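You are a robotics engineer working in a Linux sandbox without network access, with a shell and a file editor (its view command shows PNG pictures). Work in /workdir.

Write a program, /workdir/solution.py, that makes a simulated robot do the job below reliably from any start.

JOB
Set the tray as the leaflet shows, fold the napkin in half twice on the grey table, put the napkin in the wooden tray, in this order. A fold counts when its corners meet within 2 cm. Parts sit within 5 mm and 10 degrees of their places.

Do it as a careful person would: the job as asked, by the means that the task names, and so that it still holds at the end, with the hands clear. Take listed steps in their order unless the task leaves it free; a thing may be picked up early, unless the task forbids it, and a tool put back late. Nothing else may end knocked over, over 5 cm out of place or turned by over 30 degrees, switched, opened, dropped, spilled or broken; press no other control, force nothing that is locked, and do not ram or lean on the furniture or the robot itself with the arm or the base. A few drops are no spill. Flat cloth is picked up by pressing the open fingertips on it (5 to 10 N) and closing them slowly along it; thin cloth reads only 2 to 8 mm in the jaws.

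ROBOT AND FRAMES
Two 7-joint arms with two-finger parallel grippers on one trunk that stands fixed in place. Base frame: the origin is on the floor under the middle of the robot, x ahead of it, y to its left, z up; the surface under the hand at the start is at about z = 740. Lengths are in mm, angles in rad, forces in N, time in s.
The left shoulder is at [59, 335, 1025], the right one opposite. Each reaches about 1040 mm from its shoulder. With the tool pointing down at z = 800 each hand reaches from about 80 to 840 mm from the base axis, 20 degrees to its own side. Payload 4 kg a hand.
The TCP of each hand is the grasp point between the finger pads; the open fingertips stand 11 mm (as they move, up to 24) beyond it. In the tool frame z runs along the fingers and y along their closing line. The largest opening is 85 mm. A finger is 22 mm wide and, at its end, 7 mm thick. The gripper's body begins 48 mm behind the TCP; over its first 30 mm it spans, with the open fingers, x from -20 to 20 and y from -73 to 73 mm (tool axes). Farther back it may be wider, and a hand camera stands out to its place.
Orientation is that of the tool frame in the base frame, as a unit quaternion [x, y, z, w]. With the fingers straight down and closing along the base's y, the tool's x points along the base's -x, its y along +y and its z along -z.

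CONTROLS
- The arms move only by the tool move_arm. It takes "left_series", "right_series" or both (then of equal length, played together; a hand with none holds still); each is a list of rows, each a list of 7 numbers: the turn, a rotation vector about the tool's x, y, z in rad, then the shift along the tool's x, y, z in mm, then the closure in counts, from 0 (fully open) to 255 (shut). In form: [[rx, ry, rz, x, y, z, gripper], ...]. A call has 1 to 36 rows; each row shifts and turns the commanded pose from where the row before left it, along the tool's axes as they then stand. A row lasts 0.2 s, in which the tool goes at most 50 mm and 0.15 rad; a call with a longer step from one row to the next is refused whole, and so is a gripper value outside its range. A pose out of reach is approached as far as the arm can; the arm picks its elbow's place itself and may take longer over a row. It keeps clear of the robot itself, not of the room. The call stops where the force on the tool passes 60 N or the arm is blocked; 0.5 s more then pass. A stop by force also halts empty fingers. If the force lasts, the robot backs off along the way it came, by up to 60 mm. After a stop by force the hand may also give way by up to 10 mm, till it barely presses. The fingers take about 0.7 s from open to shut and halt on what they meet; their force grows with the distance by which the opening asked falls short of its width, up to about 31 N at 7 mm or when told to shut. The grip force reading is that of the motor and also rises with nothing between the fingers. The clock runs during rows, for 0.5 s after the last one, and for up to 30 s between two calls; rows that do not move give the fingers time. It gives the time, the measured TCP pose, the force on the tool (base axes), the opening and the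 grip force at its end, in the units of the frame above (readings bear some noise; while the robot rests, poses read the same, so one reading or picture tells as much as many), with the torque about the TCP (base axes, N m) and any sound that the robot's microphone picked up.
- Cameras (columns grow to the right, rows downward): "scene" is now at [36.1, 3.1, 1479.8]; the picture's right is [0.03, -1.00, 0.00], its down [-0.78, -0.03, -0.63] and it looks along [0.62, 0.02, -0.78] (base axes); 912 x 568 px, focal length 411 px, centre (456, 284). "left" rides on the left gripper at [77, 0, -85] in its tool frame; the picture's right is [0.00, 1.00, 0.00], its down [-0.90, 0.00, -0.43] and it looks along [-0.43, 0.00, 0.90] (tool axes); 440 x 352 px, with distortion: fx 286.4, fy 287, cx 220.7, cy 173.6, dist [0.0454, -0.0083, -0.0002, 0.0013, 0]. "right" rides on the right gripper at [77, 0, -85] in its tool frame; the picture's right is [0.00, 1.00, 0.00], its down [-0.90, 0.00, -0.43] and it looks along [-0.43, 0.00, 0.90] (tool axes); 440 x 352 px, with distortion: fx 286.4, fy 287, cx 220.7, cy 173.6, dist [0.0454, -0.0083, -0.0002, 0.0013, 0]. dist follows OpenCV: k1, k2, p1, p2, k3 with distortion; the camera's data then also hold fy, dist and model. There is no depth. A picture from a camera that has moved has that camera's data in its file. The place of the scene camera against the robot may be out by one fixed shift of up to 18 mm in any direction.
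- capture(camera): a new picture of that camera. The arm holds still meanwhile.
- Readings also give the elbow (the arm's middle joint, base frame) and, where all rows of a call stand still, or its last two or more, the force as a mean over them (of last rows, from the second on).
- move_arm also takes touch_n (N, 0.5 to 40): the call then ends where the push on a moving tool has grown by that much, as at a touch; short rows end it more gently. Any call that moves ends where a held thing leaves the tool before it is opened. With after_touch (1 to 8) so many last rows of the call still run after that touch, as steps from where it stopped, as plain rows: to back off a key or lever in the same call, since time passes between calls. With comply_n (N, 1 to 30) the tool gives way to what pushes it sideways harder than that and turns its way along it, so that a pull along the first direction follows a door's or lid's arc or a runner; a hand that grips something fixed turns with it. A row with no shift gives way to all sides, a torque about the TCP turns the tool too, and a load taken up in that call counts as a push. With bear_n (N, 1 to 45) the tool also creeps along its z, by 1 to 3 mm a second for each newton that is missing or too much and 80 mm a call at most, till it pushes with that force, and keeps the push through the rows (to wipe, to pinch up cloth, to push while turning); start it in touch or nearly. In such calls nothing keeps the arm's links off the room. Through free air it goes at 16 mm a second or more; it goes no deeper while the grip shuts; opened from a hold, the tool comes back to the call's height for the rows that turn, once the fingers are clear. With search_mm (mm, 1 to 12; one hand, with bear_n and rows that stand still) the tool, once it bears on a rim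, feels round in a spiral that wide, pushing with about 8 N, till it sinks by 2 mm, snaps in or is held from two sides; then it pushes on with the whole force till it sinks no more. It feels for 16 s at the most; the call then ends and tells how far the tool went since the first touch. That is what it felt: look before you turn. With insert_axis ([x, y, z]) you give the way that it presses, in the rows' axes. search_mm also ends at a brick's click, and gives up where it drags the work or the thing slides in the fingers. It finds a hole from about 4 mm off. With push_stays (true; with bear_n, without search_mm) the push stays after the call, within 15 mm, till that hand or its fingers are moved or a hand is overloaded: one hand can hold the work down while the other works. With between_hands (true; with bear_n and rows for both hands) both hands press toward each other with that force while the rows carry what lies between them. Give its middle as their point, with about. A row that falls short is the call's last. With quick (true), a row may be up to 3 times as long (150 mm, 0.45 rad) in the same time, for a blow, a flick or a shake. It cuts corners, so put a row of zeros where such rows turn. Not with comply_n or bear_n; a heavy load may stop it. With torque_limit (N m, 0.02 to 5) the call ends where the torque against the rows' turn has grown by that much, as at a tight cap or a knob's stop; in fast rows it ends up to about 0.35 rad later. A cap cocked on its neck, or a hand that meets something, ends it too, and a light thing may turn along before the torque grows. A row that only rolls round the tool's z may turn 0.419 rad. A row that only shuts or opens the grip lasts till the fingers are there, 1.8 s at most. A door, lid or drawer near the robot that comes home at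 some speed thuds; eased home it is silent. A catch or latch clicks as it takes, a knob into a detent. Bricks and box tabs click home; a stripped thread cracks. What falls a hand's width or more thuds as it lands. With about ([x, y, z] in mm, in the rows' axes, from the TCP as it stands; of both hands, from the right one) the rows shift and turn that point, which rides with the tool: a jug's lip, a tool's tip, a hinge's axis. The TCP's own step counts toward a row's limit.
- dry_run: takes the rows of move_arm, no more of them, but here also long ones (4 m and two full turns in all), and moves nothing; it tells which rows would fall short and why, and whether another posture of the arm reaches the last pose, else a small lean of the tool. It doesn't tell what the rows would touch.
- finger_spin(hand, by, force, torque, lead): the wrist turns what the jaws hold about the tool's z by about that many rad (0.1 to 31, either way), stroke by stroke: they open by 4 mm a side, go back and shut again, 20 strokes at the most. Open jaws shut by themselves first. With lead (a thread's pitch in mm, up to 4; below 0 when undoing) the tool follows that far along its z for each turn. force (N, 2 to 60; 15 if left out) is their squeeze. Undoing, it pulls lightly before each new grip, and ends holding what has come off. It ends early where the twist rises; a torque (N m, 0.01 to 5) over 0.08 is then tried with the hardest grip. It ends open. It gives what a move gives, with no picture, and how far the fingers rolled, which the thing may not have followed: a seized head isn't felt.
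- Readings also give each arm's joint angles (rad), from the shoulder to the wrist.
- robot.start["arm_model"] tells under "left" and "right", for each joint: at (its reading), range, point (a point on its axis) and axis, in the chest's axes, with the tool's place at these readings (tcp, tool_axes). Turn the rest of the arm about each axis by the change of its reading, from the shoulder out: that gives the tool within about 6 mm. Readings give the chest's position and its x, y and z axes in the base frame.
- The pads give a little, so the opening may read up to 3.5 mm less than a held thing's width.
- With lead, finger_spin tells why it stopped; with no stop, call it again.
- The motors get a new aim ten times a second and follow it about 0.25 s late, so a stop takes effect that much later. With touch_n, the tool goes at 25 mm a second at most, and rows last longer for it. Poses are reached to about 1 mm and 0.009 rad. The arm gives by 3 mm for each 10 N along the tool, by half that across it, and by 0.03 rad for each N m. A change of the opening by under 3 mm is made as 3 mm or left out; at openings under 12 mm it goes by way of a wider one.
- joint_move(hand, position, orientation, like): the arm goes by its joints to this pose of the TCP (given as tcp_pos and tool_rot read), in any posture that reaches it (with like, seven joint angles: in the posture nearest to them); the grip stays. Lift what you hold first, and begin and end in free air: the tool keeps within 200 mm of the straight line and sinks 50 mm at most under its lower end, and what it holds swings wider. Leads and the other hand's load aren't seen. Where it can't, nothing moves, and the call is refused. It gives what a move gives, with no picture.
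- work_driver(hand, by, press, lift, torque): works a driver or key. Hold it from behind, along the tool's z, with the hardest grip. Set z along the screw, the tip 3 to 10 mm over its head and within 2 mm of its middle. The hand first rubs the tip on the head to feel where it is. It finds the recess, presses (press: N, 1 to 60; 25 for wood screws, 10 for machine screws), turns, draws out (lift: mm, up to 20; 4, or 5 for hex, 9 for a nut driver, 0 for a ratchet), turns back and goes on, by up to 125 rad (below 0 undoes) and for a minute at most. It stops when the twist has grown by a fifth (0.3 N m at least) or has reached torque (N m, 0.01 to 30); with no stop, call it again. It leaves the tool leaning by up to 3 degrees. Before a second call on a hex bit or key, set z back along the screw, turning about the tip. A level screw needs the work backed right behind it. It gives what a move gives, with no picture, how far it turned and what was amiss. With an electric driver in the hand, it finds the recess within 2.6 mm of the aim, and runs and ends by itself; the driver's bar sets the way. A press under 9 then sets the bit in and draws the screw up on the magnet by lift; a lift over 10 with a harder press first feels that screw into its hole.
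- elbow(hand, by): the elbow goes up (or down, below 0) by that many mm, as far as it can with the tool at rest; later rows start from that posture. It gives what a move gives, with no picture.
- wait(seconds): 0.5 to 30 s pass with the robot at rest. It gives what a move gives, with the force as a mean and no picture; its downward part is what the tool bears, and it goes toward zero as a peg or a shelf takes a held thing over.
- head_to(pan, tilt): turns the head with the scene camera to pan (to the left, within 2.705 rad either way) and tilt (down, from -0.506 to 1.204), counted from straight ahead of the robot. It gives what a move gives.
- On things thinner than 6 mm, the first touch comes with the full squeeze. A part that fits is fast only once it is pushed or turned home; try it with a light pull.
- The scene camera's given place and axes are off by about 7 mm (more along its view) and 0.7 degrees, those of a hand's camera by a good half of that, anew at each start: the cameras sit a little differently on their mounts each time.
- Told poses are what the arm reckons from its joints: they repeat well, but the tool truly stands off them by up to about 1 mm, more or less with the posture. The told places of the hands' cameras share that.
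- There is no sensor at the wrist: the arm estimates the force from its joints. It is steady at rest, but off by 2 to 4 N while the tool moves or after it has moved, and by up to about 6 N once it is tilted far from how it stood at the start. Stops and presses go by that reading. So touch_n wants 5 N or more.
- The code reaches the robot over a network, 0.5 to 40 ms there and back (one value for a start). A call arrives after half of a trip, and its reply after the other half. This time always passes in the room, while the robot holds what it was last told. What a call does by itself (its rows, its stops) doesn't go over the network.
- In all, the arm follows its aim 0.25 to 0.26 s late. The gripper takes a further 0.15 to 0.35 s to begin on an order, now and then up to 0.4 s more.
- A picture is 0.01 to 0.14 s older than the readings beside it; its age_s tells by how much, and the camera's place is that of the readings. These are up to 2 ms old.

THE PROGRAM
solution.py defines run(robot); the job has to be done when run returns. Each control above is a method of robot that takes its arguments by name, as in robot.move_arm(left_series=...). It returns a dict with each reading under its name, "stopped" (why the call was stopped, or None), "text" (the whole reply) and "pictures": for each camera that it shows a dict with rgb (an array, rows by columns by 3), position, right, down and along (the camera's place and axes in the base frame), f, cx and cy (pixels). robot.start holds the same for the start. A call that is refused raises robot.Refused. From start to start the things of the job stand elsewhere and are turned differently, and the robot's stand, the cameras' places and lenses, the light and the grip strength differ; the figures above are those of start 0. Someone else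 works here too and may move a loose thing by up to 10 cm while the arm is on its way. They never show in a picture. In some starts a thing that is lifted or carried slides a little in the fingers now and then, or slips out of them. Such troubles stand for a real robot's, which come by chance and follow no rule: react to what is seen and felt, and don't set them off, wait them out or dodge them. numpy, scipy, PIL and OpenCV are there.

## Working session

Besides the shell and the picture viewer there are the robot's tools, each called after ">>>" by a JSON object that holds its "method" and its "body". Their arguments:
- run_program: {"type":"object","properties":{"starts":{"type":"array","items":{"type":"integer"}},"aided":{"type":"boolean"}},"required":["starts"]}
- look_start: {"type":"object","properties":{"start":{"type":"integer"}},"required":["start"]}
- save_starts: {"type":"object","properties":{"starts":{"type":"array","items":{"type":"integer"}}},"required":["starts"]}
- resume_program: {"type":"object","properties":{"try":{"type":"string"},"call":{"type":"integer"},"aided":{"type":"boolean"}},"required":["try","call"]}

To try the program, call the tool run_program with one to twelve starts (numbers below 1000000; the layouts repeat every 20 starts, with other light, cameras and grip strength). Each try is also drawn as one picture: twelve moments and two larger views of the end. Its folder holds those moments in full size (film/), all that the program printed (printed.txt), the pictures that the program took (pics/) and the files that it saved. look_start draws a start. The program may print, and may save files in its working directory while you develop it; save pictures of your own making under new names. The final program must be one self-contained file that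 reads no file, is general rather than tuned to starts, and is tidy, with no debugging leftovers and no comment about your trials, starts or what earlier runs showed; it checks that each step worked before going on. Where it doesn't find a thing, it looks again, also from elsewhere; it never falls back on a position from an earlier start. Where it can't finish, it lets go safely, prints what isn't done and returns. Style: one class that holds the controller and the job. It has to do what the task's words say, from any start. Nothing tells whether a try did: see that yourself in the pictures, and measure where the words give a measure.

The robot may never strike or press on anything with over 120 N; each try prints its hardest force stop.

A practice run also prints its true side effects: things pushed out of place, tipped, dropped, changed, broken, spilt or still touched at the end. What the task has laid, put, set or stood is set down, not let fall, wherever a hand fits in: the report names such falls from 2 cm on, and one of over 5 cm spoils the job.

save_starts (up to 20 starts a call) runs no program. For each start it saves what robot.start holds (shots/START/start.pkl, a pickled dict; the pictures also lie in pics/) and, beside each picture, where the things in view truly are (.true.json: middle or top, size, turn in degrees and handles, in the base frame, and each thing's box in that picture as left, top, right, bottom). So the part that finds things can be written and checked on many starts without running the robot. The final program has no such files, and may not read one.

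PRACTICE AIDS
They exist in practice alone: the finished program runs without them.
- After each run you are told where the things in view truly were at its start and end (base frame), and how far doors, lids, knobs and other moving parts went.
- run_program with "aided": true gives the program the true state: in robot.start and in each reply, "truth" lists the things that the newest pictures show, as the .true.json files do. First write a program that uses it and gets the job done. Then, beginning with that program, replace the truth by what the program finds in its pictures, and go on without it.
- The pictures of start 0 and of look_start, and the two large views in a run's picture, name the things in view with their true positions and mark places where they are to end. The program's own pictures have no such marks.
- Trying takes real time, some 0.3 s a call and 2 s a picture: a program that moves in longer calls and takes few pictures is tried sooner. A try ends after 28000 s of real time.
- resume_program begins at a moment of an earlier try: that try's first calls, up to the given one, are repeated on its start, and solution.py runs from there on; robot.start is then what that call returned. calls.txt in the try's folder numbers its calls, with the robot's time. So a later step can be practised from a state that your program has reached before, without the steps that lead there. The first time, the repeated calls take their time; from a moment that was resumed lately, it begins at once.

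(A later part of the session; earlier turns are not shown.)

>>> {"method": "run_program", "body": {"starts": [412,413,414,415,416,417,418,419,421,441,422,426]}}

```text
start 412: the program ran to its end; ended at 649 s after 331 calls; force stops 0; side effects: none; picture: runs/064_start412/film.png
truly, at the start (base frame, mm): breakfast tray middle [616.0, -148.0, 751.0], turned -91.0 degrees; egg cup middle [341.0, -107.0, 758.0], turned 84.0 degrees; boiled egg middle [366.0, 189.0, 768.0], turned 38.0 degrees; egg cup middle [444.0, -159.0, 758.0], turned 91.0 degrees; boiled egg middle [440.0, -83.0, 772.0], turned 96.0 degrees; egg spoon middle [404.0, -214.0, 748.0], turned -88.0 degrees; egg spoon middle [410.0, -295.0, 748.0], turned -116.0 degrees; salt pot middle [348.0, -380.0, 768.0], turned -77.0 degrees; pepper pot middle [404.0, -379.0, 768.0], turned -15.0 degrees; mustard pot middle [536.0, -391.0, 757.0], turned 106.0 degrees; mustard lid middle [374.0, 94.0, 754.0], turned 9.0 degrees; napkin middle [592.0, 283.0, 740.0], its own corners [[413.0, 415.0, 741.0], [460.0, 116.0, 741.0], [761.0, 157.0, 741.0], [714.0, 456.0, 741.0]], 100% lying open; grey table top [647.0, 34.0, 740.0], turned 90.0 degrees; wooden tray top [618.0, -68.0, 748.0], turned -91.0 degrees; pulp holder middle [436.0, -46.0, 749.0], turned 96.0 degrees
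truly, at the end (base frame, mm): breakfast tray middle [616.0, -148.0, 751.0], turned -91.0 degrees; egg cup middle [617.0, -211.0, 770.0], turned 51.0 degrees; boiled egg middle [617.0, -211.0, 796.0], turned -13.0 degrees; egg cup middle [544.0, -209.0, 770.0], turned 56.0 degrees; boiled egg middle [544.0, -209.0, 796.0], turned 78.0 degrees; egg spoon middle [580.0, -306.0, 760.0], turned -91.0 degrees; egg spoon middle [580.0, -265.0, 760.0], turned -91.0 degrees; salt pot middle [693.0, -200.0, 780.0], turned -18.0 degrees; pepper pot middle [693.0, -251.0, 780.0], turned 44.0 degrees; mustard pot middle [692.0, -299.0, 769.0], turned 114.0 degrees; mustard lid middle [692.0, -299.0, 793.0], turned -42.0 degrees; napkin middle [616.0, -61.0, 751.0], its own corners [[545.0, 9.0, 751.0], [542.0, 12.0, 750.0], [551.0, 10.0, 749.0], [555.0, 10.0, 749.0]], 26% lying open; grey table top [647.0, 34.0, 740.0], turned 90.0 degrees; wooden tray top [618.0, -68.0, 748.0], turned -91.0 degrees; breakfast leaflet middle [883.0, -157.0, 873.0], turned -90.0 degrees

start 413: the program ran to its end; ended at 701 s after 352 calls; force stops 0; side effects: none; picture: runs/064_start413/film.png
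truly, at the start (base frame, mm): breakfast tray middle [659.0, -137.0, 751.0], turned -92.0 degrees; egg cup middle [403.0, -153.0, 758.0], turned 93.0 degrees; boiled egg middle [409.0, 40.0, 772.0], turned 85.0 degrees; egg cup middle [490.0, -140.0, 758.0], turned 89.0 degrees; boiled egg middle [403.0, -33.0, 772.0], turned 85.0 degrees; egg spoon middle [460.0, -214.0, 748.0], turned -100.0 degrees; egg spoon middle [458.0, -293.0, 748.0], turned -97.0 degrees; salt pot middle [453.0, -369.0, 768.0], turned -73.0 degrees; pepper pot middle [386.0, -405.0, 768.0], turned -19.0 degrees; mustard pot middle [603.0, -385.0, 757.0], turned -42.0 degrees; mustard lid middle [401.0, 203.0, 754.0], turned -108.0 degrees; napkin middle [605.0, 246.0, 740.0], its own corners [[455.0, 410.0, 741.0], [442.0, 108.0, 741.0], [745.0, 89.0, 741.0], [758.0, 391.0, 741.0]], 100% lying open; grey table top [697.0, 34.0, 740.0], turned 90.0 degrees; wooden tray top [661.0, -57.0, 748.0], turned -92.0 degrees; pulp holder middle [406.0, 3.0, 749.0], turned 85.0 degrees
truly, at the end (base frame, mm): breakfast tray middle [659.0, -137.0, 751.0], turned -92.0 degrees; egg cup middle [659.0, -199.0, 770.0], turned 50.0 degrees; boiled egg middle [660.0, -198.0, 796.0], turned 51.0 degrees; egg cup middle [585.0, -197.0, 770.0], turned 80.0 degrees; boiled egg middle [585.0, -197.0, 796.0], turned 60.0 degrees; egg spoon middle [620.0, -254.0, 760.0], turned -91.0 degrees; egg spoon middle [622.0, -294.0, 760.0], turned -92.0 degrees; salt pot middle [737.0, -189.0, 780.0], turned -14.0 degrees; pepper pot middle [734.0, -240.0, 780.0], turned 48.0 degrees; mustard pot middle [733.0, -289.0, 769.0], turned -35.0 degrees; mustard lid middle [733.0, -288.0, 793.0], turned -167.0 degrees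; napkin middle [660.0, -54.0, 754.0], its own corners [[588.0, 7.0, 751.0], [593.0, 27.0, 750.0], [587.0, 13.0, 749.0], [596.0, 7.0, 749.0]], 26% lying open; grey table top [697.0, 34.0, 740.0], turned 90.0 degrees; wooden tray top [661.0, -57.0, 748.0], turned -92.0 degrees; breakfast leaflet middle [920.0, -189.0, 873.0], turned -92.0 degrees

start 414: the program ran to its end; ended at 667 s after 330 calls; force stops 0; side effects: none; picture: runs/064_start414/film.png
truly, at the start (base frame, mm): breakfast tray middle [710.0, -151.0, 751.0], turned -94.0 degrees; egg cup middle [421.0, -44.0, 758.0], turned 157.0 degrees; boiled egg middle [521.0, 31.0, 772.0], turned 84.0 degrees; egg cup middle [506.0, -146.0, 758.0], turned 106.0 degrees; boiled egg middle [513.0, -42.0, 772.0], turned 84.0 degrees; egg spoon middle [471.0, -210.0, 748.0], turned -97.0 degrees; egg spoon middle [495.0, -265.0, 748.0], turned -88.0 degrees; salt pot middle [434.0, -386.0, 768.0], turned 130.0 degrees; pepper pot middle [460.0, -316.0, 768.0], turned 122.0 degrees; mustard pot middle [519.0, -330.0, 757.0], turned 90.0 degrees; mustard lid middle [477.0, 215.0, 754.0], turned -40.0 degrees; napkin middle [686.0, 256.0, 740.0], its own corners [[531.0, 415.0, 741.0], [528.0, 112.0, 741.0], [832.0, 104.0, 741.0], [835.0, 406.0, 741.0]], 100% lying open; grey table top [747.0, 34.0, 740.0], turned 90.0 degrees; wooden tray top [716.0, -71.0, 748.0], turned -94.0 degrees; pulp holder middle [517.0, -5.0, 749.0], turned 84.0 degrees
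truly, at the end (base frame, mm): breakfast tray middle [710.0, -151.0, 751.0], turned -94.0 degrees; egg cup middle [707.0, -214.0, 770.0], turned 132.0 degrees; boiled egg middle [632.0, -209.0, 796.0], turned 58.0 degrees; egg cup middle [633.0, -208.0, 770.0], turned 89.0 degrees; boiled egg middle [707.0, -213.0, 796.0], turned 58.0 degrees; egg spoon middle [663.0, -305.0, 760.0], turned -95.0 degrees; egg spoon middle [665.0, -266.0, 760.0], turned -94.0 degrees; salt pot middle [783.0, -205.0, 780.0], turned -163.0 degrees; pepper pot middle [781.0, -257.0, 780.0], turned 173.0 degrees; mustard pot middle [777.0, -307.0, 769.0], turned 90.0 degrees; mustard lid middle [778.0, -307.0, 793.0], turned -92.0 degrees; napkin middle [708.0, -74.0, 752.0], its own corners [[655.0, 9.0, 751.0], [654.0, 7.0, 750.0], [651.0, 13.0, 749.0], [655.0, 13.0, 749.0]], 28% lying open; grey table top [747.0, 34.0, 740.0], turned 90.0 degrees; wooden tray top [716.0, -71.0, 748.0], turned -94.0 degrees; breakfast leaflet middle [975.0, -146.0, 873.0], turned -89.0 degrees

start 415: the program ran to its end; ended at 629 s after 321 calls; force stops 0; side effects: none; picture: runs/064_start415/film.png
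truly, at the start (base frame, mm): breakfast tray middle [598.0, -92.0, 751.0], turned -87.0 degrees; egg cup middle [389.0, -93.0, 758.0], turned 67.0 degrees; boiled egg middle [389.0, 59.0, 772.0], turned 88.0 degrees; egg cup middle [349.0, -324.0, 758.0], turned -102.0 degrees; boiled egg middle [387.0, -15.0, 772.0], turned 88.0 degrees; egg spoon middle [399.0, -179.0, 748.0], turned -98.0 degrees; egg spoon middle [316.0, -219.0, 748.0], turned 178.0 degrees; salt pot middle [597.0, -337.0, 768.0], turned 112.0 degrees; pepper pot middle [376.0, -244.0, 768.0], turned 87.0 degrees; mustard pot middle [433.0, -279.0, 757.0], turned -72.0 degrees; mustard lid middle [333.0, 150.0, 754.0], turned -107.0 degrees; napkin middle [551.0, 303.0, 740.0], its own corners [[372.0, 435.0, 741.0], [419.0, 136.0, 741.0], [720.0, 177.0, 741.0], [673.0, 476.0, 741.0]], 100% lying open; grey table top [647.0, 84.0, 740.0], turned 90.0 degrees; wooden tray top [594.0, -12.0, 748.0], turned -87.0 degrees; pulp holder middle [388.0, 22.0, 749.0], turned 88.0 degrees
truly, at the end (base frame, mm): breakfast tray middle [598.0, -92.0, 751.0], turned -87.0 degrees; egg cup middle [529.0, -157.0, 770.0], turned 32.0 degrees; boiled egg middle [603.0, -154.0, 796.0], turned 53.0 degrees; egg cup middle [603.0, -154.0, 770.0], turned -85.0 degrees; boiled egg middle [529.0, -157.0, 796.0], turned 62.0 degrees; egg spoon middle [570.0, -212.0, 760.0], turned -87.0 degrees; egg spoon middle [572.0, -252.0, 760.0], turned -87.0 degrees; salt pot middle [679.0, -138.0, 780.0], turned 163.0 degrees; pepper pot middle [681.0, -188.0, 780.0], turned 130.0 degrees; mustard pot middle [683.0, -238.0, 769.0], turned -72.0 degrees; mustard lid middle [684.0, -238.0, 793.0], turned -159.0 degrees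; napkin middle [589.0, -11.0, 752.0], its own corners [[517.0, 59.0, 751.0], [520.0, 58.0, 750.0], [520.0, 63.0, 749.0], [527.0, 64.0, 749.0]], 26% lying open; grey table top [647.0, 84.0, 740.0], turned 90.0 degrees; wooden tray top [594.0, -12.0, 748.0], turned -87.0 degrees; breakfast leaflet middle [868.0, -110.0, 873.0], turned -91.0 degrees

start 416: the program ran to its end; ended at 625 s after 320 calls; force stops 0; side effects: none; picture: runs/064_start416/film.png
truly, at the start (base frame, mm): breakfast tray middle [698.0, -53.0, 751.0], turned -91.0 degrees; egg cup middle [444.0, -41.0, 758.0], turned 100.0 degrees; boiled egg middle [459.0, 116.0, 772.0], turned 84.0 degrees; egg cup middle [537.0, -56.0, 758.0], turned 96.0 degrees; boiled egg middle [451.0, 43.0, 772.0], turned 84.0 degrees; egg spoon middle [468.0, -117.0, 748.0], turned -97.0 degrees; egg spoon middle [495.0, -164.0, 748.0], turned -88.0 degrees; salt pot middle [444.0, -211.0, 768.0], turned -84.0 degrees; pepper pot middle [501.0, -277.0, 768.0], turned 13.0 degrees; mustard pot middle [599.0, -297.0, 757.0], turned -131.0 degrees; mustard lid middle [449.0, 274.0, 754.0], turned 3.0 degrees; napkin middle [682.0, 334.0, 740.0], its own corners [[546.0, 510.0, 741.0], [508.0, 210.0, 741.0], [809.0, 166.0, 741.0], [846.0, 466.0, 741.0]], 100% lying open; grey table top [747.0, 134.0, 740.0], turned 90.0 degrees; wooden tray top [699.0, 27.0, 748.0], turned -91.0 degrees; pulp holder middle [455.0, 80.0, 749.0], turned 84.0 degrees
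truly, at the end (base frame, mm): breakfast tray middle [698.0, -53.0, 751.0], turned -91.0 degrees; egg cup middle [698.0, -115.0, 770.0], turned 84.0 degrees; boiled egg middle [699.0, -115.0, 796.0], turned 50.0 degrees; egg cup middle [624.0, -113.0, 770.0], turned 83.0 degrees; boiled egg middle [624.0, -113.0, 796.0], turned 61.0 degrees; egg spoon middle [660.0, -169.0, 760.0], turned -91.0 degrees; egg spoon middle [660.0, -210.0, 760.0], turned -91.0 degrees; salt pot middle [775.0, -105.0, 780.0], turned -41.0 degrees; pepper pot middle [773.0, -156.0, 780.0], turned 56.0 degrees; mustard pot middle [773.0, -205.0, 769.0], turned -123.0 degrees; mustard lid middle [774.0, -205.0, 793.0], turned -39.0 degrees; napkin middle [693.0, 30.0, 752.0], its own corners [[631.0, 107.0, 751.0], [632.0, 107.0, 750.0], [634.0, 113.0, 750.0], [639.0, 115.0, 749.0]], 27% lying open; grey table top [747.0, 134.0, 740.0], turned 90.0 degrees; wooden tray top [699.0, 27.0, 748.0], turned -91.0 degrees

start 417: the program ran to its end; ended at 696 s after 350 calls; force stops 0; side effects: none; picture: runs/064_start417/film.png
truly, at the start (base frame, mm): breakfast tray middle [722.0, -145.0, 751.0], turned -88.0 degrees; egg cup middle [541.0, -78.0, 758.0], turned 63.0 degrees; boiled egg middle [456.0, 61.0, 772.0], turned 94.0 degrees; egg cup middle [485.0, -376.0, 758.0], turned -67.0 degrees; boiled egg middle [460.0, -91.0, 768.0], turned -125.0 degrees; egg spoon middle [511.0, -180.0, 748.0], turned -95.0 degrees; egg spoon middle [528.0, -271.0, 748.0], turned -102.0 degrees; salt pot middle [555.0, -339.0, 768.0], turned 70.0 degrees; pepper pot middle [441.0, -313.0, 768.0], turned 86.0 degrees; mustard pot middle [671.0, -387.0, 757.0], turned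 81.0 degrees; mustard lid middle [459.0, 150.0, 754.0], turned -66.0 degrees; napkin middle [691.0, 238.0, 740.0], its own corners [[545.0, 406.0, 741.0], [525.0, 104.0, 741.0], [828.0, 78.0, 741.0], [848.0, 379.0, 741.0]], 100% lying open; grey table top [747.0, 34.0, 740.0], turned 90.0 degrees; wooden tray top [719.0, -65.0, 748.0], turned -88.0 degrees; pulp holder middle [458.0, 24.0, 749.0], turned 94.0 degrees
truly, at the end (base frame, mm): breakfast tray middle [722.0, -145.0, 751.0], turned -88.0 degrees; egg cup middle [651.0, -209.0, 770.0], turned 46.0 degrees; boiled egg middle [651.0, -208.0, 796.0], turned 59.0 degrees; egg cup middle [725.0, -207.0, 770.0], turned -52.0 degrees; boiled egg middle [724.0, -207.0, 796.0], turned -152.0 degrees; egg spoon middle [690.0, -264.0, 760.0], turned -88.0 degrees; egg spoon middle [694.0, -304.0, 760.0], turned -88.0 degrees; salt pot middle [802.0, -191.0, 780.0], turned 121.0 degrees; pepper pot middle [804.0, -242.0, 780.0], turned 94.0 degrees; mustard pot middle [804.0, -292.0, 769.0], turned 90.0 degrees; mustard lid middle [803.0, -292.0, 793.0], turned -118.0 degrees; napkin middle [716.0, -57.0, 752.0], its own corners [[645.0, 17.0, 751.0], [648.0, 13.0, 750.0], [647.0, 14.0, 749.0], [652.0, 15.0, 749.0]], 27% lying open; grey table top [747.0, 34.0, 740.0], turned 90.0 degrees; wooden tray top [719.0, -65.0, 748.0], turned -88.0 degrees; breakfast leaflet middle [968.0, -152.0, 873.0], turned -89.0 degrees

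start 418: the program ran to its end; ended at 716 s after 357 calls; force stops 0; side effects: none; picture: runs/064_start418/film.png
truly, at the start (base frame, mm): breakfast tray middle [679.0, -93.0, 751.0], turned -85.0 degrees; egg cup middle [377.0, -107.0, 758.0], turned -8.0 degrees; boiled egg middle [415.0, 56.0, 772.0], turned 108.0 degrees; egg cup middle [453.0, -108.0, 758.0], turned 83.0 degrees; boiled egg middle [438.0, -15.0, 772.0], turned 108.0 degrees; egg spoon middle [437.0, -171.0, 748.0], turned -89.0 degrees; egg spoon middle [438.0, -238.0, 748.0], turned -87.0 degrees; salt pot middle [383.0, -324.0, 768.0], turned 156.0 degrees; pepper pot middle [501.0, -287.0, 768.0], turned 113.0 degrees; mustard pot middle [491.0, -351.0, 757.0], turned 139.0 degrees; mustard lid middle [405.0, 136.0, 754.0], turned -88.0 degrees; napkin middle [637.0, 301.0, 740.0], its own corners [[497.0, 474.0, 741.0], [466.0, 173.0, 741.0], [768.0, 135.0, 741.0], [799.0, 436.0, 741.0]], 100% lying open; grey table top [697.0, 84.0, 740.0], turned 90.0 degrees; wooden tray top [672.0, -13.0, 748.0], turned -85.0 degrees; pulp holder middle [426.0, 21.0, 749.0], turned 108.0 degrees
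truly, at the end (base frame, mm): breakfast tray middle [679.0, -93.0, 751.0], turned -85.0 degrees; egg cup middle [611.0, -161.0, 770.0], turned -26.0 degrees; boiled egg middle [611.0, -161.0, 796.0], turned 83.0 degrees; egg cup middle [687.0, -154.0, 770.0], turned 75.0 degrees; boiled egg middle [686.0, -155.0, 796.0], turned 82.0 degrees; egg spoon middle [656.0, -213.0, 760.0], turned -85.0 degrees; egg spoon middle [660.0, -253.0, 760.0], turned -85.0 degrees; salt pot middle [761.0, -136.0, 780.0], turned -145.0 degrees; pepper pot middle [765.0, -186.0, 780.0], turned 164.0 degrees; mustard pot middle [770.0, -234.0, 769.0], turned 138.0 degrees; mustard lid middle [770.0, -234.0, 793.0], turned -131.0 degrees; napkin middle [665.0, -7.0, 752.0], its own corners [[594.0, 60.0, 751.0], [593.0, 60.0, 750.0], [592.0, 64.0, 749.0], [596.0, 64.0, 749.0]], 27% lying open; grey table top [697.0, 84.0, 740.0], turned 90.0 degrees; wooden tray top [672.0, -13.0, 748.0], turned -85.0 degrees

start 419: the program ran to its end; ended at 715 s after 359 calls; force stops 0; side effects: none; picture: runs/064_start419/film.png
truly, at the start (base frame, mm): breakfast tray middle [723.0, -129.0, 751.0], turned -90.0 degrees; egg cup middle [469.0, -70.0, 758.0], turned 69.0 degrees; boiled egg middle [472.0, 189.0, 768.0], turned 94.0 degrees; egg cup middle [554.0, -150.0, 758.0], turned 64.0 degrees; boiled egg middle [552.0, -62.0, 772.0], turned 93.0 degrees; egg spoon middle [475.0, -222.0, 748.0], turned -92.0 degrees; egg spoon middle [649.0, -410.0, 748.0], turned -166.0 degrees; salt pot middle [530.0, -282.0, 768.0], turned 95.0 degrees; pepper pot middle [464.0, -319.0, 768.0], turned -1.0 degrees; mustard pot middle [528.0, -343.0, 757.0], turned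 144.0 degrees; mustard lid middle [474.0, 105.0, 754.0], turned 82.0 degrees; napkin middle [707.0, 262.0, 740.0], its own corners [[578.0, 443.0, 741.0], [528.0, 145.0, 741.0], [827.0, 88.0, 741.0], [877.0, 387.0, 741.0]], 100% lying open; grey table top [747.0, 34.0, 740.0], turned 90.0 degrees; wooden tray top [724.0, -49.0, 748.0], turned -90.0 degrees; pulp holder middle [550.0, -25.0, 749.0], turned 93.0 degrees
truly, at the end (base frame, mm): breakfast tray middle [723.0, -129.0, 751.0], turned -90.0 degrees; egg cup middle [725.0, -191.0, 770.0], turned 51.0 degrees; boiled egg middle [726.0, -191.0, 796.0], turned 52.0 degrees; egg cup middle [651.0, -191.0, 770.0], turned 46.0 degrees; boiled egg middle [652.0, -191.0, 796.0], turned 84.0 degrees; egg spoon middle [688.0, -247.0, 760.0], turned -90.0 degrees; egg spoon middle [689.0, -287.0, 760.0], turned -91.0 degrees; salt pot middle [801.0, -181.0, 780.0], turned 138.0 degrees; pepper pot middle [801.0, -230.0, 780.0], turned 51.0 degrees; mustard pot middle [800.0, -281.0, 769.0], turned 119.0 degrees; mustard lid middle [800.0, -280.0, 793.0], turned 41.0 degrees; napkin middle [721.0, -41.0, 752.0], its own corners [[652.0, 32.0, 750.0], [650.0, 30.0, 750.0], [656.0, 33.0, 749.0], [659.0, 33.0, 749.0]], 27% lying open; grey table top [747.0, 34.0, 740.0], turned 90.0 degrees; wooden tray top [724.0, -49.0, 748.0], turned -90.0 degrees; breakfast leaflet middle [981.0, -178.0, 873.0], turned -89.0 degrees

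start 421: the program ran to its end; ended at 679 s after 342 calls; force stops 0; side effects: none; picture: runs/064_start421/film.png
truly, at the start (base frame, mm): breakfast tray middle [617.0, -150.0, 751.0], turned -84.0 degrees; egg cup middle [313.0, -157.0, 758.0], turned -179.0 degrees; boiled egg middle [379.0, 13.0, 772.0], turned 82.0 degrees; egg cup middle [415.0, -150.0, 758.0], turned -52.0 degrees; boiled egg middle [375.0, 215.0, 768.0], turned -179.0 degrees; egg spoon middle [311.0, -405.0, 748.0], turned 0.0 degrees; egg spoon middle [369.0, -254.0, 748.0], turned 91.0 degrees; salt pot middle [442.0, -372.0, 768.0], turned -102.0 degrees; pepper pot middle [362.0, -354.0, 768.0], turned 79.0 degrees; mustard pot middle [426.0, -319.0, 757.0], turned 95.0 degrees; mustard lid middle [357.0, 143.0, 754.0], turned -23.0 degrees; napkin middle [594.0, 258.0, 740.0], its own corners [[428.0, 405.0, 741.0], [447.0, 103.0, 741.0], [750.0, 117.0, 741.0], [731.0, 419.0, 741.0]], 100% lying open; grey table top [647.0, 34.0, 740.0], turned 90.0 degrees; wooden tray top [608.0, -70.0, 748.0], turned -84.0 degrees; pulp holder middle [374.0, -24.0, 749.0], turned 82.0 degrees; breakfast leaflet middle [876.0, -166.0, 873.0], turned -90.0 degrees
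truly, at the end (base frame, mm): breakfast tray middle [617.0, -150.0, 751.0], turned -84.0 degrees; egg cup middle [626.0, -211.0, 770.0], turned 154.0 degrees; boiled egg middle [552.0, -219.0, 796.0], turned 57.0 degrees; egg cup middle [553.0, -219.0, 770.0], turned -61.0 degrees; boiled egg middle [626.0, -211.0, 796.0], turned 130.0 degrees; egg spoon middle [602.0, -311.0, 760.0], turned -84.0 degrees; egg spoon middle [596.0, -271.0, 760.0], turned -84.0 degrees; salt pot middle [701.0, -190.0, 780.0], turned -34.0 degrees; pepper pot middle [706.0, -241.0, 780.0], turned 139.0 degrees; mustard pot middle [712.0, -289.0, 769.0], turned 121.0 degrees; mustard lid middle [713.0, -290.0, 793.0], turned -103.0 degrees; napkin middle [606.0, -62.0, 752.0], its own corners [[526.0, -3.0, 751.0], [524.0, -4.0, 750.0], [534.0, 7.0, 750.0], [536.0, 6.0, 749.0]], 27% lying open; grey table top [647.0, 34.0, 740.0], turned 90.0 degrees; wooden tray top [608.0, -70.0, 748.0], turned -84.0 degrees; breakfast leaflet middle [876.0, -166.0, 873.0], turned -90.0 degrees

start 441: the program ran to its end; ended at 727 s after 355 calls; force stops 0; side effects: none; picture: runs/064_start441/film.png
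truly, at the start (base frame, mm): breakfast tray middle [617.0, -150.0, 751.0], turned -84.0 degrees; egg cup middle [313.0, -157.0, 758.0], turned -180.0 degrees; boiled egg middle [379.0, 13.0, 772.0], turned 82.0 degrees; egg cup middle [415.0, -150.0, 758.0], turned -52.0 degrees; boiled egg middle [375.0, 215.0, 768.0], turned -179.0 degrees; egg spoon middle [311.0, -405.0, 748.0], turned 0.0 degrees; egg spoon middle [369.0, -254.0, 748.0], turned 90.0 degrees; salt pot middle [442.0, -372.0, 768.0], turned -102.0 degrees; pepper pot middle [362.0, -354.0, 768.0], turned 79.0 degrees; mustard pot middle [426.0, -319.0, 757.0], turned 95.0 degrees; mustard lid middle [357.0, 143.0, 754.0], turned -23.0 degrees; napkin middle [594.0, 258.0, 740.0], its own corners [[428.0, 405.0, 741.0], [447.0, 103.0, 741.0], [750.0, 117.0, 741.0], [731.0, 418.0, 741.0]], 100% lying open; grey table top [647.0, 34.0, 740.0], turned 90.0 degrees; wooden tray top [608.0, -70.0, 748.0], turned -84.0 degrees; pulp holder middle [374.0, -24.0, 749.0], turned 82.0 degrees; breakfast leaflet middle [876.0, -166.0, 873.0], turned -90.0 degrees
truly, at the end (base frame, mm): breakfast tray middle [617.0, -150.0, 751.0], turned -84.0 degrees; egg cup middle [553.0, -219.0, 770.0], turned 164.0 degrees; boiled egg middle [553.0, -219.0, 796.0], turned 48.0 degrees; egg cup middle [626.0, -212.0, 770.0], turned -69.0 degrees; boiled egg middle [626.0, -212.0, 796.0], turned 129.0 degrees; egg spoon middle [602.0, -311.0, 760.0], turned -84.0 degrees; egg spoon middle [597.0, -272.0, 760.0], turned -83.0 degrees; salt pot middle [702.0, -191.0, 780.0], turned -44.0 degrees; pepper pot middle [706.0, -241.0, 780.0], turned 140.0 degrees; mustard pot middle [712.0, -290.0, 769.0], turned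 120.0 degrees; mustard lid middle [713.0, -290.0, 793.0], turned -83.0 degrees; napkin middle [605.0, -67.0, 751.0], its own corners [[529.0, -1.0, 750.0], [528.0, -2.0, 750.0], [528.0, -3.0, 749.0], [533.0, 0.0, 749.0]], 27% lying open; grey table top [647.0, 34.0, 740.0], turned 90.0 degrees; wooden tray top [608.0, -70.0, 748.0], turned -84.0 degrees; breakfast leaflet middle [876.0, -166.0, 873.0], turned -90.0 degrees

start 422: the program ran to its end; ended at 665 s after 319 calls; force stops 0; side effects: none; picture: runs/064_start422/film.png
truly, at the start (base frame, mm): breakfast tray middle [723.0, -246.0, 751.0], turned 87.0 degrees; egg cup middle [459.0, -159.0, 758.0], turned 90.0 degrees; boiled egg middle [490.0, -4.0, 772.0], turned 68.0 degrees; egg cup middle [531.0, -153.0, 758.0], turned 90.0 degrees; boiled egg middle [662.0, 8.0, 768.0], turned 123.0 degrees; egg spoon middle [497.0, -217.0, 748.0], turned -89.0 degrees; egg spoon middle [479.0, -279.0, 748.0], turned -95.0 degrees; salt pot middle [550.0, -377.0, 768.0], turned 169.0 degrees; pepper pot middle [434.0, -357.0, 768.0], turned 46.0 degrees; mustard pot middle [491.0, -345.0, 757.0], turned 95.0 degrees; mustard lid middle [473.0, 147.0, 754.0], turned 60.0 degrees; napkin middle [712.0, 258.0, 740.0], its own corners [[587.0, 441.0, 741.0], [533.0, 143.0, 741.0], [830.0, 83.0, 741.0], [885.0, 381.0, 741.0]], 100% lying open; grey table top [747.0, 34.0, 740.0], turned 90.0 degrees; wooden tray top [719.0, -326.0, 748.0], turned 87.0 degrees; pulp holder middle [476.0, -38.0, 749.0], turned 68.0 degrees
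truly, at the end (base frame, mm): breakfast tray middle [723.0, -246.0, 751.0], turned 87.0 degrees; egg cup middle [725.0, -185.0, 770.0], turned 64.0 degrees; boiled egg middle [800.0, -190.0, 796.0], turned 43.0 degrees; egg cup middle [800.0, -190.0, 770.0], turned 82.0 degrees; boiled egg middle [725.0, -185.0, 796.0], turned 106.0 degrees; egg spoon middle [767.0, -91.0, 760.0], turned 87.0 degrees; egg spoon middle [765.0, -131.0, 760.0], turned 86.0 degrees; salt pot middle [649.0, -192.0, 780.0], turned -140.0 degrees; pepper pot middle [652.0, -142.0, 780.0], turned 97.0 degrees; mustard pot middle [654.0, -92.0, 769.0], turned 122.0 degrees; mustard lid middle [655.0, -92.0, 793.0], turned 35.0 degrees; napkin middle [717.0, -319.0, 752.0], its own corners [[655.0, -245.0, 751.0], [656.0, -245.0, 750.0], [654.0, -237.0, 749.0], [661.0, -235.0, 749.0]], 28% lying open; grey table top [747.0, 34.0, 740.0], turned 90.0 degrees; wooden tray top [719.0, -326.0, 748.0], turned 87.0 degrees; breakfast leaflet middle [983.0, -125.0, 873.0], turned -89.0 degrees

start 426: the program ran to its end; ended at 632 s after 324 calls; force stops 0; side effects: none; picture: runs/064_start426/film.png
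truly, at the start (base frame, mm): breakfast tray middle [580.0, -93.0, 751.0], turned 93.0 degrees; egg cup middle [398.0, -15.0, 758.0], turned 114.0 degrees; boiled egg middle [313.0, 108.0, 772.0], turned 85.0 degrees; egg cup middle [374.0, -98.0, 758.0], turned 99.0 degrees; boiled egg middle [306.0, 34.0, 772.0], turned 85.0 degrees; egg spoon middle [320.0, -165.0, 748.0], turned -84.0 degrees; egg spoon middle [323.0, -381.0, 748.0], turned 171.0 degrees; salt pot middle [334.0, -277.0, 768.0], turned -170.0 degrees; pepper pot middle [419.0, -210.0, 768.0], turned -90.0 degrees; mustard pot middle [393.0, -312.0, 757.0], turned 60.0 degrees; mustard lid middle [308.0, 180.0, 754.0], turned -77.0 degrees; napkin middle [512.0, 347.0, 740.0], its own corners [[354.0, 503.0, 741.0], [357.0, 200.0, 741.0], [660.0, 198.0, 741.0], [657.0, 500.0, 741.0]], 100% lying open; grey table top [597.0, 84.0, 740.0], turned 90.0 degrees; wooden tray top [584.0, -173.0, 748.0], turned 93.0 degrees; pulp holder middle [309.0, 71.0, 749.0], turned 85.0 degrees; breakfast leaflet middle [827.0, -97.0, 873.0], turned -92.0 degrees
truly, at the end (base frame, mm): breakfast tray middle [580.0, -93.0, 751.0], turned 93.0 degrees; egg cup middle [574.0, -30.0, 770.0], turned 106.0 degrees; boiled egg middle [574.0, -30.0, 796.0], turned 59.0 degrees; egg cup middle [648.0, -26.0, 770.0], turned 91.0 degrees; boiled egg middle [647.0, -26.0, 796.0], turned 50.0 degrees; egg spoon middle [607.0, 27.0, 760.0], turned 93.0 degrees; egg spoon middle [604.0, 67.0, 760.0], turned 93.0 degrees; salt pot middle [499.0, -46.0, 780.0], turned -126.0 degrees; pepper pot middle [496.0, 3.0, 780.0], turned -56.0 degrees; mustard pot middle [494.0, 53.0, 769.0], turned 104.0 degrees; mustard lid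 middle [495.0, 54.0, 793.0], turned -94.0 degrees; napkin middle [584.0, -160.0, 752.0], its own corners [[505.0, -98.0, 750.0], [502.0, -103.0, 750.0], [511.0, -94.0, 750.0], [512.0, -94.0, 749.0]], 27% lying open; grey table top [597.0, 84.0, 740.0], turned 90.0 degrees; wooden tray top [584.0, -173.0, 748.0], turned 93.0 degrees; breakfast leaflet middle [827.0, -97.0, 873.0], turned -92.0 degrees
```

```bash
cd /workdir && cmp src/final.txt solution.py && echo same && mkdir -p bak/src_064 && cp -r src/* bak/src_064/ && wc -l src/*.py solution.py && ls runs/064_start413 && ls runs/064_start413/pics | head -200 | tr '\n' ' ' && cat runs/064_start413/printed.txt
```

```text
same
   190 src/a_head.py
   112 src/b_motion.py
   188 src/c_vision.py
   456 src/d_tray.py
   130 src/dev.py
   359 src/e_napkin.py
    30 src/z_tail.py
  1335 solution.py
  2800 total
calls.txt
film
film.png
pics
printed.txt
solution.py
000_left.json 000_left.png 000_right.json 000_right.png 000_scene.json 000_scene.png 006_scene.json 006_scene.png 009_right.json 009_right.png 011_right.json 011_right.png 014_right.json 014_right.png 020_right.json 020_right.png 025_right.json 025_right.png 030_right.json 030_right.png 035_right.json 035_right.png 038_right.json 038_right.png 041_right.json 041_right.png 043_right.json 043_right.png 045_right.json 045_right.png 047_right.json 047_right.png 050_right.json 050_right.png 052_right.json 052_right.png 054_right.json 054_right.png 057_right.json 057_right.png 059_right.json 059_right.png 062_right.json 062_right.png 070_right.json 070_right.png 077_right.json 077_right.png 080_right.json 080_right.png 082_right.json 082_right.png 085_right.json 085_right.png 087_right.json 087_right.png 091_right.json 091_right.png 095_right.json 095_right.png 100_right.json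 100_right.png 103_right.json 103_right.png 110_right.json 110_right.png 117_right.json 117_right.png 120_right.json 120_right.png 126_right.json 126_right.png 133_right.json 133_right.png 137_right.json 137_right.png 143_right.json 143_right.png 150_right.json 150_right.png 154_right.json 154_right.png 160_right.json 160_right.png 167_right.json 167_right.png 170_right.json 170_right.png 177_right.json 177_right.png 183_right.json 183_right.png 187_right.json 187_right.png 193_right.json 193_right.png 201_right.json 201_right.png 203_right.json 203_right.png 206_right.json 206_right.png 209_right.json 209_right.png 216_right.json 216_right.png 223_right.json 223_right.png 226_right.json 226_right.png 228_right.json 228_right.png 231_right.json 231_right.png 238_right.json 238_right.png 244_right.json 244_right.png 248_right.json 248_right.png 255_right.json 255_right.png 261_right.json 261_right.png 264_right.json 264_right.png 267_right.json 267_right.png 270_scene.json 270_scene.png 272_right.json 272_right.png 275_right.json 275_right.png 286_right.json 286_right.png 288_right.json 288_right.png 291_right.json 291_right.png 293_right.json 293_right.png 295_right.json 295_right.png 298_right.json 298_right.png 322_right.json 322_right.png 329_right.json 329_right.png 332_right.json 332_right.png 344_right.json 344_right.png 358_right.json 358_right.png 360_right.json 360_right.png 371_right.json 371_right.png 393_right.json 393_right.png 
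```

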